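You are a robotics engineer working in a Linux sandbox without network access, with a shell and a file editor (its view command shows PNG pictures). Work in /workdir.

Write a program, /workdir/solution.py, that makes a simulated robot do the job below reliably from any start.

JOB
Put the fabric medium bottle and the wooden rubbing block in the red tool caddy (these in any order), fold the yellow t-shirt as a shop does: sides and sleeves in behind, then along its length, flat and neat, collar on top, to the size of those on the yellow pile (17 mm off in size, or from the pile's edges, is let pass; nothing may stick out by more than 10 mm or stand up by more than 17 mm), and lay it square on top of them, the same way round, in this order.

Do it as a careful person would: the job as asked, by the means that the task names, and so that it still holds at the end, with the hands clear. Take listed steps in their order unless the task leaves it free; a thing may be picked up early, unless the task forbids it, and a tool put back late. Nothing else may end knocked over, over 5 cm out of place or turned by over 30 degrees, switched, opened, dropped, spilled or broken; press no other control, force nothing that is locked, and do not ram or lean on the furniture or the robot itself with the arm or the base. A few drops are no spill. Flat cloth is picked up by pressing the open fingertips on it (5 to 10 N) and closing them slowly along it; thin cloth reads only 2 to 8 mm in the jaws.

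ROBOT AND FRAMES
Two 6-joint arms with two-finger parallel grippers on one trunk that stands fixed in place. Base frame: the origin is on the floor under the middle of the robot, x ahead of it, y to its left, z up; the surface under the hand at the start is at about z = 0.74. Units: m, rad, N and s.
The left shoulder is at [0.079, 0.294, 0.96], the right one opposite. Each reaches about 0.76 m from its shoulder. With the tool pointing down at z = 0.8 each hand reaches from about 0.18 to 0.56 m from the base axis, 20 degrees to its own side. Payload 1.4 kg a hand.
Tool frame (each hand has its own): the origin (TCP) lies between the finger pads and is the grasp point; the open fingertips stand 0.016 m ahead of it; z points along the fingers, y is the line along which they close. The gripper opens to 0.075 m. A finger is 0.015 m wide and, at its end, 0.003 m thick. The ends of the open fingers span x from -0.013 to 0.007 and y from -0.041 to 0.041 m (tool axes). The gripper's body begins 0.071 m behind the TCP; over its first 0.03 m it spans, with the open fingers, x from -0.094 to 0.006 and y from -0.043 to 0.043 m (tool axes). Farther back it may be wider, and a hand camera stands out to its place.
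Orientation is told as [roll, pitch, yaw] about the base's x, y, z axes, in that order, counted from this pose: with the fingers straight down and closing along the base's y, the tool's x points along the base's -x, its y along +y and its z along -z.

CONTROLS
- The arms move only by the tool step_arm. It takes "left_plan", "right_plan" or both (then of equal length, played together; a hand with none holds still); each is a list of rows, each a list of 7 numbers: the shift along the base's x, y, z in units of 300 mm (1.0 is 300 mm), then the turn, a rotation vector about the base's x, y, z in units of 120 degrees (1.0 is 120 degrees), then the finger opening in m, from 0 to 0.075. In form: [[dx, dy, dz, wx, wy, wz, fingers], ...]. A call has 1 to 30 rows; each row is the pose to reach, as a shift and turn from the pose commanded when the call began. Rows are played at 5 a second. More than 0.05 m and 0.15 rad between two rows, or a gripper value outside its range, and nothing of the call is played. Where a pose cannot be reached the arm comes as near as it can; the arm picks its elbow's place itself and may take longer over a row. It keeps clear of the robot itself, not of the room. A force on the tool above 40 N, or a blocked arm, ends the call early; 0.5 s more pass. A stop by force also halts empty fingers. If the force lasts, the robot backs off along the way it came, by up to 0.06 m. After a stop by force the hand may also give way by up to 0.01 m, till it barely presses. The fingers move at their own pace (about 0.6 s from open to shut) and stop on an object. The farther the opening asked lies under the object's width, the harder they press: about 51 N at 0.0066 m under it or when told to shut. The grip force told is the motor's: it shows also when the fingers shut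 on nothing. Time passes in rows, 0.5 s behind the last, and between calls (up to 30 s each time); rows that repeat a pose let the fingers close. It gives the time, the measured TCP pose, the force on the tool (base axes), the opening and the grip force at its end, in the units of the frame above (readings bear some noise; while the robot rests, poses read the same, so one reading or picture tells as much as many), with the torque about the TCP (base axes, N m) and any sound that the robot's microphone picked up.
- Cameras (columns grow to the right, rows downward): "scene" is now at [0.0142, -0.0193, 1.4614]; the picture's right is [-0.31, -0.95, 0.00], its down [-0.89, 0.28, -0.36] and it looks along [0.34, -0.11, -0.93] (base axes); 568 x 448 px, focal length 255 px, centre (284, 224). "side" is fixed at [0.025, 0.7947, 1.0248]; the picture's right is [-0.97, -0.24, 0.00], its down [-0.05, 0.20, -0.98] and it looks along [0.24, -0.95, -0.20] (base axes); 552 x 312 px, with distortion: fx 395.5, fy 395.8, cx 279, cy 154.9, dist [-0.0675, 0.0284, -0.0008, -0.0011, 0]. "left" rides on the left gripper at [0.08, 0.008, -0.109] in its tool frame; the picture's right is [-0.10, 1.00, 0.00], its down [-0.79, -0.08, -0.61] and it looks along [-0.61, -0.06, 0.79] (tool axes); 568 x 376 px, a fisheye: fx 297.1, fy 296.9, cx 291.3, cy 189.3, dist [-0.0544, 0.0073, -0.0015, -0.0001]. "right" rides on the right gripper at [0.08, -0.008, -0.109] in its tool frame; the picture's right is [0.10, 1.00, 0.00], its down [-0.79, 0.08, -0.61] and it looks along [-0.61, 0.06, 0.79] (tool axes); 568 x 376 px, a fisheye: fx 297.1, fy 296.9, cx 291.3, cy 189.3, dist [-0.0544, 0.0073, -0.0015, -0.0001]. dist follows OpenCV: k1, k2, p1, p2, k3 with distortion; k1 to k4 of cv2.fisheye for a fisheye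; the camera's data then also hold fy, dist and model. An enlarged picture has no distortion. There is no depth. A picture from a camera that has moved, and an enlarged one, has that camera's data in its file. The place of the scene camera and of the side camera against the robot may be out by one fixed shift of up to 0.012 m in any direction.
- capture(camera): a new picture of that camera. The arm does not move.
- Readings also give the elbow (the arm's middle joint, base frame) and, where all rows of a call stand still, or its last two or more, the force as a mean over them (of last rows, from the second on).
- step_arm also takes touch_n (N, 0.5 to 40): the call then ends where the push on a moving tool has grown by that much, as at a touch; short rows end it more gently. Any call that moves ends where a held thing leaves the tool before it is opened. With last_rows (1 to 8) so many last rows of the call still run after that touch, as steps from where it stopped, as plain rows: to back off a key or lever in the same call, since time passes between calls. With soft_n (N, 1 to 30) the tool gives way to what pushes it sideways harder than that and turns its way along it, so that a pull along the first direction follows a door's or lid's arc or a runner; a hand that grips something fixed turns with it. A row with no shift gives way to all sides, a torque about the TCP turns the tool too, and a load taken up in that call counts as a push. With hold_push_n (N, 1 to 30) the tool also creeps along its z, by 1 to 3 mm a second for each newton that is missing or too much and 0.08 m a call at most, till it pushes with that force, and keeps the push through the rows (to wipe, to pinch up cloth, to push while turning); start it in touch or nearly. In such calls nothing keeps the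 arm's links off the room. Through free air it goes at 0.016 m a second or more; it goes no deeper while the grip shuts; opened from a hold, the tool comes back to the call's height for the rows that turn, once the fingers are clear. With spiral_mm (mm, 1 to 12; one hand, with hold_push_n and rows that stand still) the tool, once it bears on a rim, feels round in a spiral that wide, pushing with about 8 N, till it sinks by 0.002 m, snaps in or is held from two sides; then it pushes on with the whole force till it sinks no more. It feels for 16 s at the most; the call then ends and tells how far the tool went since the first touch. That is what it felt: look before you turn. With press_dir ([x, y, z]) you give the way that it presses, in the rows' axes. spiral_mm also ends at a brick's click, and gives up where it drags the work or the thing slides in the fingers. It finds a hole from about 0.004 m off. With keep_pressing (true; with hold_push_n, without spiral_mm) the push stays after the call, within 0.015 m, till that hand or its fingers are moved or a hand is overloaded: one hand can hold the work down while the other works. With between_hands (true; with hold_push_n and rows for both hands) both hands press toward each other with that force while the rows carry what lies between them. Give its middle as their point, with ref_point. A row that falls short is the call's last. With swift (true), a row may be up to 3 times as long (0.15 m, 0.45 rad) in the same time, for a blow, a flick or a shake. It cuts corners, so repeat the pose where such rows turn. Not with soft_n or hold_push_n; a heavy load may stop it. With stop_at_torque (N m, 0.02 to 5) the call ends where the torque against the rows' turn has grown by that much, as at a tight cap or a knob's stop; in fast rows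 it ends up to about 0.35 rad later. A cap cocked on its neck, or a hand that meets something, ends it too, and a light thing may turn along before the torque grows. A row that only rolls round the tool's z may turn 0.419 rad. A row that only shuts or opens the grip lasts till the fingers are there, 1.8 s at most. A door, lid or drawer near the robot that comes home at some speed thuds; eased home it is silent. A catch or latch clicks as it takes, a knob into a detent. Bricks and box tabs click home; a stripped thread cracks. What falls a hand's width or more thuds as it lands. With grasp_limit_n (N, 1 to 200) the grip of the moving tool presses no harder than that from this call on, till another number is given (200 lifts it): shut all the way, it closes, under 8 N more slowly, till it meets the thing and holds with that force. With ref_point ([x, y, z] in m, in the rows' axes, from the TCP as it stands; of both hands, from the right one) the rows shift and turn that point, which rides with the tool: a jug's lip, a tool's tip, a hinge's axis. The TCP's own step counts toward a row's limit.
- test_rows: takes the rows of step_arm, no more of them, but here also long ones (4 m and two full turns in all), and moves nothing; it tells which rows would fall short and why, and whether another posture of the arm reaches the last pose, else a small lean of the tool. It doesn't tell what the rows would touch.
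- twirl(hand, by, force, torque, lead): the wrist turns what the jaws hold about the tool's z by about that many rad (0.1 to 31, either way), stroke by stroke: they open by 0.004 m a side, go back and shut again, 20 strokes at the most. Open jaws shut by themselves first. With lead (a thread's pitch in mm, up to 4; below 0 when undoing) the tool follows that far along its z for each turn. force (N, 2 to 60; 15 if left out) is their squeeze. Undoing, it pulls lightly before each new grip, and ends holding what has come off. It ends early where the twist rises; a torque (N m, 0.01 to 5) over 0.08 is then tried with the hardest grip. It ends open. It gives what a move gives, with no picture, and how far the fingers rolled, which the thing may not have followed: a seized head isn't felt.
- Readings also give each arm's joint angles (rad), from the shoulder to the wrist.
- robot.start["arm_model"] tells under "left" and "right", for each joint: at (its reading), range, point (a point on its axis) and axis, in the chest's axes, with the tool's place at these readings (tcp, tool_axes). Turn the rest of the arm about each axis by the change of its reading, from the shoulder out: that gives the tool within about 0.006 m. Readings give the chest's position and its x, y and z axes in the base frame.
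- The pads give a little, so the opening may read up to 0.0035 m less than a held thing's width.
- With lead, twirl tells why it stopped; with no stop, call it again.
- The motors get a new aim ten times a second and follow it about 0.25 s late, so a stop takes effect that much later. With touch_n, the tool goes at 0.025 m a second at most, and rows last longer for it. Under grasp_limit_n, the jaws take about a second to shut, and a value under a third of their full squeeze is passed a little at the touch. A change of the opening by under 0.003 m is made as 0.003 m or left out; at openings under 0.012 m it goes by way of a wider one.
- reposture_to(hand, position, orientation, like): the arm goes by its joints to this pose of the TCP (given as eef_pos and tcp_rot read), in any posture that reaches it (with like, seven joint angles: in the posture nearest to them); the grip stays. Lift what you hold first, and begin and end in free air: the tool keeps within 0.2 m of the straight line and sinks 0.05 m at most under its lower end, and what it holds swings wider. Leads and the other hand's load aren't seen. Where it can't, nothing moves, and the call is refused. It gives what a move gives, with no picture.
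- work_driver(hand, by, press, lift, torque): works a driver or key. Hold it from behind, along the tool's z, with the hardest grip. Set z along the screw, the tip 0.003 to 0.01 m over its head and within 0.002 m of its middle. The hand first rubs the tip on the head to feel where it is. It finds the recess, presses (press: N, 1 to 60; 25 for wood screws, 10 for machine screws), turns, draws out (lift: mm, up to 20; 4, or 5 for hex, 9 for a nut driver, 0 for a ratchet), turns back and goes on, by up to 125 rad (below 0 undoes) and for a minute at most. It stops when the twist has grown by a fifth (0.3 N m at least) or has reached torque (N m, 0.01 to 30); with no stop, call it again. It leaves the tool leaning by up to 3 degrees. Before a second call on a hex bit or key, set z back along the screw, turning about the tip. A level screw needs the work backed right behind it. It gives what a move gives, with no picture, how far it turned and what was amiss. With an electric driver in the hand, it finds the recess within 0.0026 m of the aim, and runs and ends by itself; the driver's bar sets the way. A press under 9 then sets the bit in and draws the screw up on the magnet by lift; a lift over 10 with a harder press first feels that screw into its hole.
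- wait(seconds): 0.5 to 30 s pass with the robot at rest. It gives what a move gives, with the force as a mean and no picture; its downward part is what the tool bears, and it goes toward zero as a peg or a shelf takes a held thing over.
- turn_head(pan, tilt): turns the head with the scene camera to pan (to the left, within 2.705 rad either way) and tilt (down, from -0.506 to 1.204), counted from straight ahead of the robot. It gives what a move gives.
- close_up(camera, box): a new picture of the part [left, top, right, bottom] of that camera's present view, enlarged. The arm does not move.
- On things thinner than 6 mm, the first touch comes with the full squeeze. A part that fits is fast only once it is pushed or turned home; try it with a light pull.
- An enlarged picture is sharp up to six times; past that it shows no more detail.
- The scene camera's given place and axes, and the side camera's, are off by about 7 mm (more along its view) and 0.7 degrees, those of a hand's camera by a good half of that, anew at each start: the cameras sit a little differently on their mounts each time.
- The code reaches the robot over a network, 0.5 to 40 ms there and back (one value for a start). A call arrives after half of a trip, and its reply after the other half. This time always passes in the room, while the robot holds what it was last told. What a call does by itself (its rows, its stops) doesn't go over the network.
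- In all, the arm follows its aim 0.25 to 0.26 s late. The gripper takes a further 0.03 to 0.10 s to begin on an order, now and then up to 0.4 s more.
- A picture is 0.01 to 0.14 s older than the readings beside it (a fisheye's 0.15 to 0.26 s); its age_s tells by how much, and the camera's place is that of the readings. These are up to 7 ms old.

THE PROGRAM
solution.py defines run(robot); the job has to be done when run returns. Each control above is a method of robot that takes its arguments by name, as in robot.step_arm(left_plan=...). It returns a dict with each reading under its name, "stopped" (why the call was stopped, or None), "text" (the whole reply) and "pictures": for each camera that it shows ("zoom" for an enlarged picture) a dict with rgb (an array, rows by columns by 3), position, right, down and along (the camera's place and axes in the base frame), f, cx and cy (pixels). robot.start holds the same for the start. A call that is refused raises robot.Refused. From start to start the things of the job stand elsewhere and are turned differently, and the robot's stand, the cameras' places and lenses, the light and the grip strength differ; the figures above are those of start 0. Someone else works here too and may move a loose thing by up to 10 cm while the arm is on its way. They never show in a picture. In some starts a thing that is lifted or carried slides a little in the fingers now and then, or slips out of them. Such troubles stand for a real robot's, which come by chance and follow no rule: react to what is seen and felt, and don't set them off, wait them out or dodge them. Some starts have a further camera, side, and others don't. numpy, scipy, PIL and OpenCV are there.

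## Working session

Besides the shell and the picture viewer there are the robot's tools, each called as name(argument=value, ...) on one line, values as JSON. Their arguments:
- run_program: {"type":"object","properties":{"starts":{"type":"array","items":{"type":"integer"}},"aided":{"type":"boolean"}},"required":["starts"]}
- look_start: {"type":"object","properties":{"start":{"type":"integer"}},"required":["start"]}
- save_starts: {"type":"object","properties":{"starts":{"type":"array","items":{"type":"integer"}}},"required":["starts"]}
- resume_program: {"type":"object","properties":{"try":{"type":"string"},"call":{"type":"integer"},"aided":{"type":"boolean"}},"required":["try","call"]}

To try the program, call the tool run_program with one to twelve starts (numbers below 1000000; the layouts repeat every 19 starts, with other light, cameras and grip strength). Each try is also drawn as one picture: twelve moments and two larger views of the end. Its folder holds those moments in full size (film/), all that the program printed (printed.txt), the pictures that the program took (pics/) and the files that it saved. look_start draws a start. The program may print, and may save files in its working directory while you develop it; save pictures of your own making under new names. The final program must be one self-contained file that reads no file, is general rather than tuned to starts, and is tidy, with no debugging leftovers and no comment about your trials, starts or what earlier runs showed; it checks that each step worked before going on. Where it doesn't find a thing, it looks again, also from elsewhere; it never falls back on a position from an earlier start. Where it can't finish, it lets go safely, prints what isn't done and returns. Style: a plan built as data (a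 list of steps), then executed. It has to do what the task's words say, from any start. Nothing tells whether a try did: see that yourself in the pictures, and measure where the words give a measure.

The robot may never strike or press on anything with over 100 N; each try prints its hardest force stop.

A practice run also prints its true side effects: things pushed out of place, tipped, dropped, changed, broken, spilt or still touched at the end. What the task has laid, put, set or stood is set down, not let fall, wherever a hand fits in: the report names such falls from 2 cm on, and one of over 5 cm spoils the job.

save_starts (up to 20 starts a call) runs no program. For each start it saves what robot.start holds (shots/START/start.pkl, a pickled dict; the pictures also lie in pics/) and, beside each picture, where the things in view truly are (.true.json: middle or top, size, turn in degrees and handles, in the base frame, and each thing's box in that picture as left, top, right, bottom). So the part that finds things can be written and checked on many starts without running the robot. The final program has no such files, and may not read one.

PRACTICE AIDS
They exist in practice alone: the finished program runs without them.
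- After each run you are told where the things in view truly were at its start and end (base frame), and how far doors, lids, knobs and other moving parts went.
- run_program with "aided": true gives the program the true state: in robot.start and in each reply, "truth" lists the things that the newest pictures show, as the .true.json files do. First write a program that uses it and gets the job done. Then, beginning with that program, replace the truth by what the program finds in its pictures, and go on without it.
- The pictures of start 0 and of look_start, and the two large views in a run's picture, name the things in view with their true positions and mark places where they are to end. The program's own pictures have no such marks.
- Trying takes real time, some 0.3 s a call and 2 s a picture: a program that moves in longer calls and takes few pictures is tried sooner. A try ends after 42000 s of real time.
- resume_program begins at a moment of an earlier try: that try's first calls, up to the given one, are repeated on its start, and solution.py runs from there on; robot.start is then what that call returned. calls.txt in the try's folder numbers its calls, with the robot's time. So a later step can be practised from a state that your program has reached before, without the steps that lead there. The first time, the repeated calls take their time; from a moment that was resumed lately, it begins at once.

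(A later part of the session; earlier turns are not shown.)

```bash
cd /workdir; cat src/a_head.py src/d_arms.py
```

```text
"""Put the bottle and the block in the caddy, fold the t-shirt and lay it on the pile.

The shirt lies face up, so each fold is made by pinching its line at both ends, lifting it until
the part to be hidden hangs free, and laying the line down over that part. The last fold needs
both hands over the pile, so the pile is drawn in for it and slid back to its place afterwards.

Points are in the base frame, in metres; angles are in degrees.
"""
import copy
import itertools
from dataclasses import dataclass, replace

import cv2
import numpy as np
from scipy import ndimage
from scipy.spatial import cKDTree
from scipy.spatial.transform import Rotation

HANDS = ("left", "right")
SIDES = {"left": 1, "right": -1}
UP = np.array([0.0, 0.0, 1.0])
LEVEL = np.diag([1.0, 1.0, 0.0])
CORNERS = np.array([(0.5, 0.5), (0.5, -0.5), (-0.5, -0.5), (-0.5, 0.5)])

TABLE_Z = 0.74
CLOTH_Z = 0.743
PILE_Z = 0.78
TABLE_AREA = (0.15, 0.90, -0.85, 0.45)


class Trouble(Exception):
    """A step did not work and cannot be put right."""


# ---------------------------------------------------------------- geometry

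def unit(angle):
    return np.array([np.cos(np.radians(angle)), np.sin(np.radians(angle))])


def heading(vector):
    return float(np.degrees(np.arctan2(vector[1], vector[0])))


def raised(points, z):
    """Plane points at height z."""
    points = np.asarray(points, float)[..., :2]
    return np.concatenate([points, np.full(points.shape[:-1] + (1,), z)], -1)


def box_round(points, margin):
    """(least x, greatest x, least y, greatest y) round some points."""
    points = np.atleast_2d(points)[:, :2]
    low, high = points.min(0) - margin, points.max(0) + margin
    return low[0], high[0], low[1], high[1]


def grid_over(box, cell):
    return np.stack(np.meshgrid(np.arange(box[0], box[1], cell), np.arange(box[2], box[3], cell), indexing="ij"), -1)


def normed(vectors):
    return vectors / (np.linalg.norm(vectors, axis=-1, keepdims=True) + 1e-12)


def trace(corners, z, step=0.002):
    """An outline along some corners, with the cloth on its left: rows of x, y, z and the way into the cloth."""
    corners = np.asarray(corners)
    points = np.vstack([np.linspace(a, b, 1 + int(np.linalg.norm(b - a) / step), endpoint=False)
                        for a, b in zip(corners, corners[1:])])
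    return np.hstack([raised(points, z), normed(np.gradient(points, axis=0))[:, ::-1] * [-1, 1]])


@dataclass(frozen=True)
class Frame:
    """A place on the table with a direction: u runs along it, v to the left of it."""
    origin: np.ndarray
    angle: float

    @property
    def axes(self):
        return np.array([unit(self.angle), unit(self.angle + 90)])

    def at(self, uv):
        return self.origin + np.asarray(uv, float) @ self.axes

    def local(self, points):
        return (np.asarray(points, float)[..., :2] - self.origin) @ self.axes.T

    def shifted(self, uv):
        return Frame(self.at(uv), self.angle)

    def towards(self, other, part):
        return Frame(self.origin + part * (other.origin - self.origin), self.angle + part * (other.angle - self.angle))

    def place(self, outline):
        """An outline given in this frame, in the base frame."""
        return np.column_stack([self.at(outline[:, :2]), outline[:, 2], outline[:, 3:] @ self.axes])


def rectangle(points):
    """The least rectangle round some points: its frame (u along the longer side), length and width."""
    centre, size, angle = cv2.minAreaRect((points * 1000).astype(np.float32))
    if size[0] < size[1]:
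        size, angle = size[::-1], angle + 90
    return Frame(np.array(centre) / 1000, (angle + 90) % 180 - 90), size[0] / 1000, size[1] / 1000


# ---------------------------------------------------------------- arms

SHOULDERS = {"left": np.array([0.06, 0.3, 0.96]), "right": np.array([0.06, -0.3, 0.96])}
OTHER = {"left": "right", "right": "left"}
UPPER_ARM, FOREARM, CRANK = 0.264, np.hypot(0.245, 0.06), np.arctan2(0.06, 0.245)
JOINT_LOWS = np.array([-1.536, 0.035, -1.536, 0.035, -2.059]) + 0.05
JOINT_HIGHS = np.array([2.059, 3.054, 1.536, 3.107, 2.059]) - 0.05
LEAST_SLACK = 0.022
FINGERS_DOWN = np.diag([-1.0, 1.0, -1.0])
TCP_TO_TIP = np.array([-0.003, 0.0, 0.016])
# What sticks out of a hand, in tool axes from the fingertips: the wrist, the camera, the racks and
# the heels of the fingers; and the room that each, and last the wrist's motor, needs from things.
HAND_PARTS = np.array([(-0.041, 0, -0.1823), (0.083, 0, -0.125), (-0.04, 0.08, -0.10), (-0.04, -0.08, -0.10),
                       (-0.091, 0.043, -0.087), (-0.091, -0.043, -0.087)])
PART_ROOM = np.array([0.05, 0.028, 0.02, 0.02, 0.008, 0.008, 0.046])
WRIST_MOTOR = 0.06
# The room that the upper arm, the forearm and the hand's parts need from the other arm.
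ARM_ROOM = np.array([0.085] * 4 + [0.065] + [0.075] * 5 + [0.05] + [0.075, 0.025, 0.02, 0.02, 0.012, 0.012, 0.02])
ARM_MARGINS = (0.016, 0.028, 0.04, 0.004)
# Boxes as (least corner, greatest corner).
TABLE = (-1, -2, 0), (2, 2, TABLE_Z + 0.008)
PLATFORM = (-1, -0.46, 0), (0.178, 0.46, 0.842)
ROW_SHIFT, ROW_TURN = 0.043, 0.14
# How far an arm may lie from its readings, as a shift and an angle for each joint, and how much of that is play.
ARM_ERRORS = np.array([0.012, 0.01, 0.008, *np.radians([0.7, 0.4, 0.9, 3.0, 2.0, 1.5])])
ARM_PLAY = np.array([0.0015, 0.0015, 0.001, *np.radians([0.1, 0.1, 0.1, 0.5, 0.45, 0.4])])
DOWNWARD = {"press_dir": [0, 0, -1]}


def lean_changes(most_yaw, most_roll):
    """Changes of (yaw, pitch, roll), the least disturbing first."""
    changes = np.stack(np.meshgrid(np.arange(-most_yaw, most_yaw + 1, 6), np.arange(-60, 61, 2),
                                   np.arange(-most_roll, most_roll + 1, 3)), -1).reshape(-1, 3)
    return changes[np.argsort(np.square(changes * [1.5, 1, 1]).sum(1), kind="stable")]


ANY_CHANGES, PINCH_CHANGES = lean_changes(12, 63), lean_changes(48, 0)


def attitude(lean):
    """Tool axes for (yaw, pitch, roll). Pitch swings the fingertips ahead, roll swings them to the left."""
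    yaw, pitch, roll = np.moveaxis(np.asarray(lean, float), -1, 0)
    return Rotation.from_euler("ZXY", np.stack([yaw, roll, -pitch], -1), degrees=True).as_matrix() @ FINGERS_DOWN


@dataclass(frozen=True)
class Pose:
    """Where the fingertips are, how the hand leans and how far it is open."""
    tip: np.ndarray
    lean: np.ndarray
    opening: float

    @property
    def tcp(self):
        return self.tip - attitude(self.lean) @ TCP_TO_TIP

    def shifted(self, shift):
        return replace(self, tip=self.tip + shift)

    def opened(self, opening):
        return replace(self, opening=opening)

    def towards(self, other, part):
        return Pose(self.tip + part * (other.tip - self.tip),
                    np.add(self.lean, part * np.subtract(other.lean, self.lean)), other.opening)

    def row_to(self, other):
        turn = Rotation.from_matrix(attitude(other.lean) @ attitude(self.lean).T).as_rotvec()
        return [*(other.tcp - self.tcp) / 0.3, *turn / np.radians(120), other.opening]


PARKED = {"left": Pose(np.array([0.38, 0.42, 1.12]), (15, 60, 0), 0.045),
          "right": Pose(np.array([0.42, -0.42, 1.28]), (-15, 80, 0), 0.045)}


def arm_shape(hand, tip, axes):
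    """For each set of tool axes: points along the arm, and how much more it could stretch (0 past a joint's end)."""
    parts = tip + HAND_PARTS @ axes.transpose(0, 2, 1)
    wrist = parts[:, 0] - SHOULDERS[hand]
    azimuth = np.arctan2(wrist[:, 1], wrist[:, 0])
    turned = Rotation.from_euler("z", -azimuth[:, None]).as_matrix() @ axes @ FINGERS_DOWN
    pitch = np.arctan2(turned[:, 0, 2], turned[:, 2, 2])
    # Places in the arm's plane are complex numbers: up + outward * 1j.
    far = wrist[:, 2] + 1j * (np.hypot(wrist[:, 0], wrist[:, 1]) - 0.02) + 0.074 * np.exp(1j * pitch)
    bend = np.arccos(np.clip((abs(far) ** 2 - UPPER_ARM ** 2 - FOREARM ** 2) / (2 * UPPER_ARM * FOREARM), -1, 1))
    shoulder = np.angle(far) - np.angle(UPPER_ARM + FOREARM * np.exp(1j * bend))
    joints = np.stack([shoulder, bend + CRANK, pitch + np.pi - shoulder - bend - CRANK,
                       np.arccos(np.clip(turned[:, 1, 2], -1, 1)), np.arctan2(turned[:, 1, 0], turned[:, 1, 1])], 1)
    chain = np.hstack([np.outer(np.exp(1j * shoulder), np.linspace(0.05, UPPER_ARM, 5)),
                       far[:, None] - np.outer(np.exp(1j * (shoulder + bend + CRANK)), np.linspace(0.245, 0, 6)),
                       (far - (0.074 - 1j * WRIST_MOTOR) * np.exp(1j * pitch))[:, None]])
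    outward, azimuth = chain.imag + 0.02, azimuth[:, None]
    links = SHOULDERS[hand] + np.stack([outward * np.cos(azimuth), outward * np.sin(azimuth), chain.real], -1)
    within = ((joints > JOINT_LOWS) & (joints < JOINT_HIGHS)).all(1)
    return np.concatenate([links[:, :-1], parts, links[:, -1:]], 1), (UPPER_ARM + FOREARM - abs(far)) * within


def leverage(hand, pose):
    """How the fingertips shift and turn with a shift of the whole arm and with an error in each of its six joints."""
    axes, shoulder = attitude([pose.lean]), SHOULDERS[hand]
    elbow, forearm, wrist = arm_shape(hand, pose.tip, axes)[0][0, [4, 10, 11]]
    across = normed(np.cross(UP, wrist - shoulder))
    joints = np.array([UP, across, across, across, normed(np.cross(across, wrist - forearm)), axes[0, :, 2]])
    levers = pose.tip - np.array([shoulder, shoulder, elbow, forearm, wrist, wrist])
    return np.hstack([np.eye(6, 3), np.hstack([np.cross(joints, levers), joints]).T])


def spaced(at, ends, pace):
    """Evenly spaced rows ({hand: pose}) from one row to another."""
    need = 0.0
    for hand, end in ends.items():
        yaw, pitch, roll = np.radians(np.abs(np.subtract(end.lean, at[hand].lean)))
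        need = max(need, np.linalg.norm(end.tip - at[hand].tip) / pace, np.hypot(yaw + pitch, roll) / ROW_TURN)
    count = max(1, int(np.ceil(need - 1e-6)))
    return [{hand: at[hand].towards(end, k / count) for hand, end in ends.items()} for k in range(1, count + 1)]


def filled(start, rows, pace):
    """Some rows with as many more between them as a pace needs."""
    return [row for at, ends in zip([start] + rows, rows) for row in spaced(at, ends, pace)]


class Arms:
    """Moves the hands. Places are as the scene camera sees them; `errors` are what the arms' readings miss of that."""

    def __init__(self, robot):
        self.robot = robot
        self.reading = robot.start
        self.obstacles = {"table": TABLE, "platform": PLATFORM}
        self.errors = {hand: np.zeros(9) for hand in HANDS}
        self.doubts = {hand: np.diag(ARM_ERRORS) ** 2 for hand in HANDS}
        self.aim = {hand: self.measured(hand) for hand in HANDS}

    def width(self, hand):
        return self.reading[hand + "_width"]

    def offset(self, hand, pose):
        """How far the fingertips truly lie from where they are read, in some pose."""
        return leverage(hand, pose)[:3] @ self.errors[hand]

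    def as_read(self, hand, pose):
        return pose.shifted(-self.offset(hand, pose))

    def read(self, hand):
        turn = Rotation.from_euler("xyz", self.reading[hand + "_tcp_rot"])
        yaw, roll, pitch = turn.as_euler("ZXY", degrees=True)
        tip = self.reading[hand + "_eef_pos"] + turn.apply(FINGERS_DOWN @ TCP_TO_TIP)
        return Pose(tip, np.array([yaw, -pitch, roll]), min(self.width(hand), 0.075))

    def measured(self, hand):
        pose = self.read(hand)
        return pose.shifted(self.offset(hand, pose))

    def levelled(self, hand, pose):
        """The pose, rolled against the hand's present error, so that both fingertips are truly as high."""
        twist = np.degrees(leverage(hand, pose)[3:5] @ self.errors[hand])
        error = self.measured(hand).lean[2] - self.aim[hand].lean[2] + twist @ unit(pose.lean[0])
        return replace(pose, lean=pose.lean - np.clip([0, 0, error], -7, 7))

    def set_errors(self, hand, errors):
        self.aim[hand] = self.aim[hand].shifted(leverage(hand, self.aim[hand])[:3] @ (errors - self.errors[hand]))
        self.errors[hand] = errors

    def correct(self, hand, shift):
        """Notes that the whole arm lies so much farther on than was thought."""
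        self.set_errors(hand, self.errors[hand] + np.pad(shift, (0, 6)))

    def calibrate(self, hand, view, outline):
        """Weighs what a hand's camera shows of an outline against what is known of the arm (a Kalman step).

        Returns the view from where the camera truly is, or None if the outline is not seen.
        """
        pose = self.read(hand)
        levers, doubt = leverage(hand, pose), self.doubts[hand] + np.diag(ARM_PLAY) ** 2
        expected, spread = levers @ self.errors[hand], levers @ doubt @ levers.T
        view, tip = view.moved(expected, pose.tip), pose.tip + expected[:3]
        fit = register(view, outline, tip, spread, noise=5.0)
        if fit.matched < 160 or np.linalg.norm(fit.motion[:3]) > 0.04:
            return None
        gain = doubt @ levers.T
        self.set_errors(hand, self.errors[hand] + gain @ np.linalg.solve(spread, fit.motion))
        self.doubts[hand] = doubt - gain @ np.linalg.solve(np.eye(6) + fit.knowledge @ spread, fit.knowledge) @ gain.T
        return view.moved(fit.motion, tip)

    def allows(self, hand, tip, leans, other=None, margin=0.005, slack=LEAST_SLACK):
        """For each lean, whether the hand can be at tip with it, clear of things and of the other hand's pose."""
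        leans = np.atleast_2d(leans)
        offset = self.offset(hand, Pose(tip, leans[0], 0.0))
        points, spare = arm_shape(hand, tip - offset, attitude(leans))
        free = spare > slack
        parts = points[:, -len(PART_ROOM):]
        for low, high in [PLATFORM, *(np.subtract(box, offset) for box in self.obstacles.values())]:
            free &= (np.linalg.norm(parts - np.clip(parts, low, high), axis=2) > PART_ROOM).all(1)
        if other is not None:
            others = arm_shape(OTHER[hand], self.as_read(OTHER[hand], other).tip, attitude([other.lean]))[0][0]
            gaps = np.linalg.norm(points[free][:, :, None] - others, axis=3) - ARM_ROOM - ARM_ROOM[:, None]
            free[free] = (gaps > margin).all((1, 2))
        return free

    def posture(self, hand, pose, changes=ANY_CHANGES, **limits):
        """The pose, leaning as little otherwise as the arm needs; None if no lean will do."""
        for some in np.split(changes, [1, 100, 500, 1500, 3000, 6000]):
            if len(some):
                free = self.allows(hand, pose.tip, pose.lean + some, **limits)
                if free.any():
                    return replace(pose, lean=pose.lean + some[free.argmax()])
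        return None

    def move(self, ways, pace=ROW_SHIFT):
        """Takes each hand through its list of poses, leaning as it has to. Returns False if they are stopped."""
        wanted = filled(self.aim, [dict(zip(ways, leg)) for leg in zip(*ways.values())], pace)
        for margin in ARM_MARGINS:
            rows = [self.leaning(row, margin) for row in wanted]
            samples = [rows[k] for k in np.linspace(0, len(rows) - 1, min(len(rows), 30)).round().astype(int)]
            if "fall short" in self.robot.test_rows(**self._plans(samples))["text"]:
                continue
            if self.play(rows) or self.reading["stopped"]:
                return self.reading["stopped"] is None
            gaps = [sum(np.linalg.norm(row[hand].tip - self.aim[hand].tip) for hand in row) for row in wanted]
            wanted = wanted[np.argmin(gaps):]
        raise Trouble("an arm finds no clear way")

    def leaning(self, row, margin=ARM_MARGINS[0]):
        """The row, with leans that the arms can take. Where both hands move, the left one makes room for the right one."""
        row = dict(row)
        for hand in sorted(row, reverse=True):
            other = None if hand == "right" and "left" in row else {**self.aim, **row}[OTHER[hand]]
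            for room, slack in ((margin, LEAST_SLACK), (margin / 2, LEAST_SLACK), (0.0, 0.015), (-0.01, 0.008)):
                pose = self.posture(hand, row[hand], other=other, margin=room, slack=slack)
                if pose:
                    row[hand] = pose
                    break
        return row

    def _plans(self, rows):
        starts = {hand: self.as_read(hand, self.aim[hand]) for hand in rows[0]}
        return {hand + "_plan": [start.row_to(self.as_read(hand, row[hand])) for row in rows] for hand, start in starts.items()}

    def play(self, rows, pace=ROW_SHIFT, **options):
        """Plays rows ({hand: pose}) as they are. Returns whether they ran to their end."""
        rows = filled(self.aim, rows, pace)
        for part in np.array_split(np.array(rows), -(-len(rows) // 30)):
            self.reading = self.robot.step_arm(**self._plans(part), **options)
            ended = self.reading["stopped"] is None and "out of reach" not in self.reading["text"]
            for hand, pose in part[-1].items():
                self.aim[hand] = pose if ended else self.measured(hand).opened(pose.opening)
                if "hold_push_n" in options:
                    sink = self.measured(hand).tip[2] - 0.006 - self.aim[hand].tip[2]
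                    self.aim[hand] = self.aim[hand].shifted(sink * UP)
            if not ended:
                return False
        return True

    def settle(self, goals, keep=np.eye(3)):
        """Takes up most of the lag of the soft joints. `keep` projects out directions that must not be forced."""
        misses = {hand: keep @ (goal.tip - self.measured(hand).tip) for hand, goal in goals.items()}
        row = {hand: self.aim[hand].shifted(np.clip(0.7 * miss, -0.012, 0.012))
               for hand, miss in misses.items() if np.linalg.norm(miss) > 0.0035}
        if row:
            self.play([row])

    def grip(self, hands, opening, **options):
        return self.play([{hand: self.aim[hand].opened(opening) for hand in hands}], **options)

    def touch_down(self, hands, force):
        """Lets the hands creep down until they press with the force. Returns whether all of them do."""
        for _ in range(9):
            heights = {hand: self.measured(hand).tip[2] for hand in hands}
            self.play([{hand: self.aim[hand] for hand in hands}] * 3, hold_push_n=force, **DOWNWARD)
            hands = [hand for hand, z in heights.items()
                     if self.reading[hand + "_wrist_force"][2] < force + 8 * (z - self.measured(hand).tip[2] > 0.0015)]
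            if not hands:
                break
        return not hands

    def park(self, hands=HANDS, rise=0.05):
        """Takes the hands out of the scene camera's way, where the commanded poses are set anew."""
        self.move({hand: [self.aim[hand].shifted(rise * UP), PARKED[hand]] for hand in hands})
        for hand in hands:
            turn = Rotation.from_matrix(attitude(self.aim[hand].lean) @ FINGERS_DOWN)
            self.reading = self.robot.reposture_to(
                hand=hand, position=self.as_read(hand, self.aim[hand]).tcp.tolist(),
                orientation=turn.as_euler("xyz").tolist(), like=list(self.reading[hand + "_joint angles"]))
```

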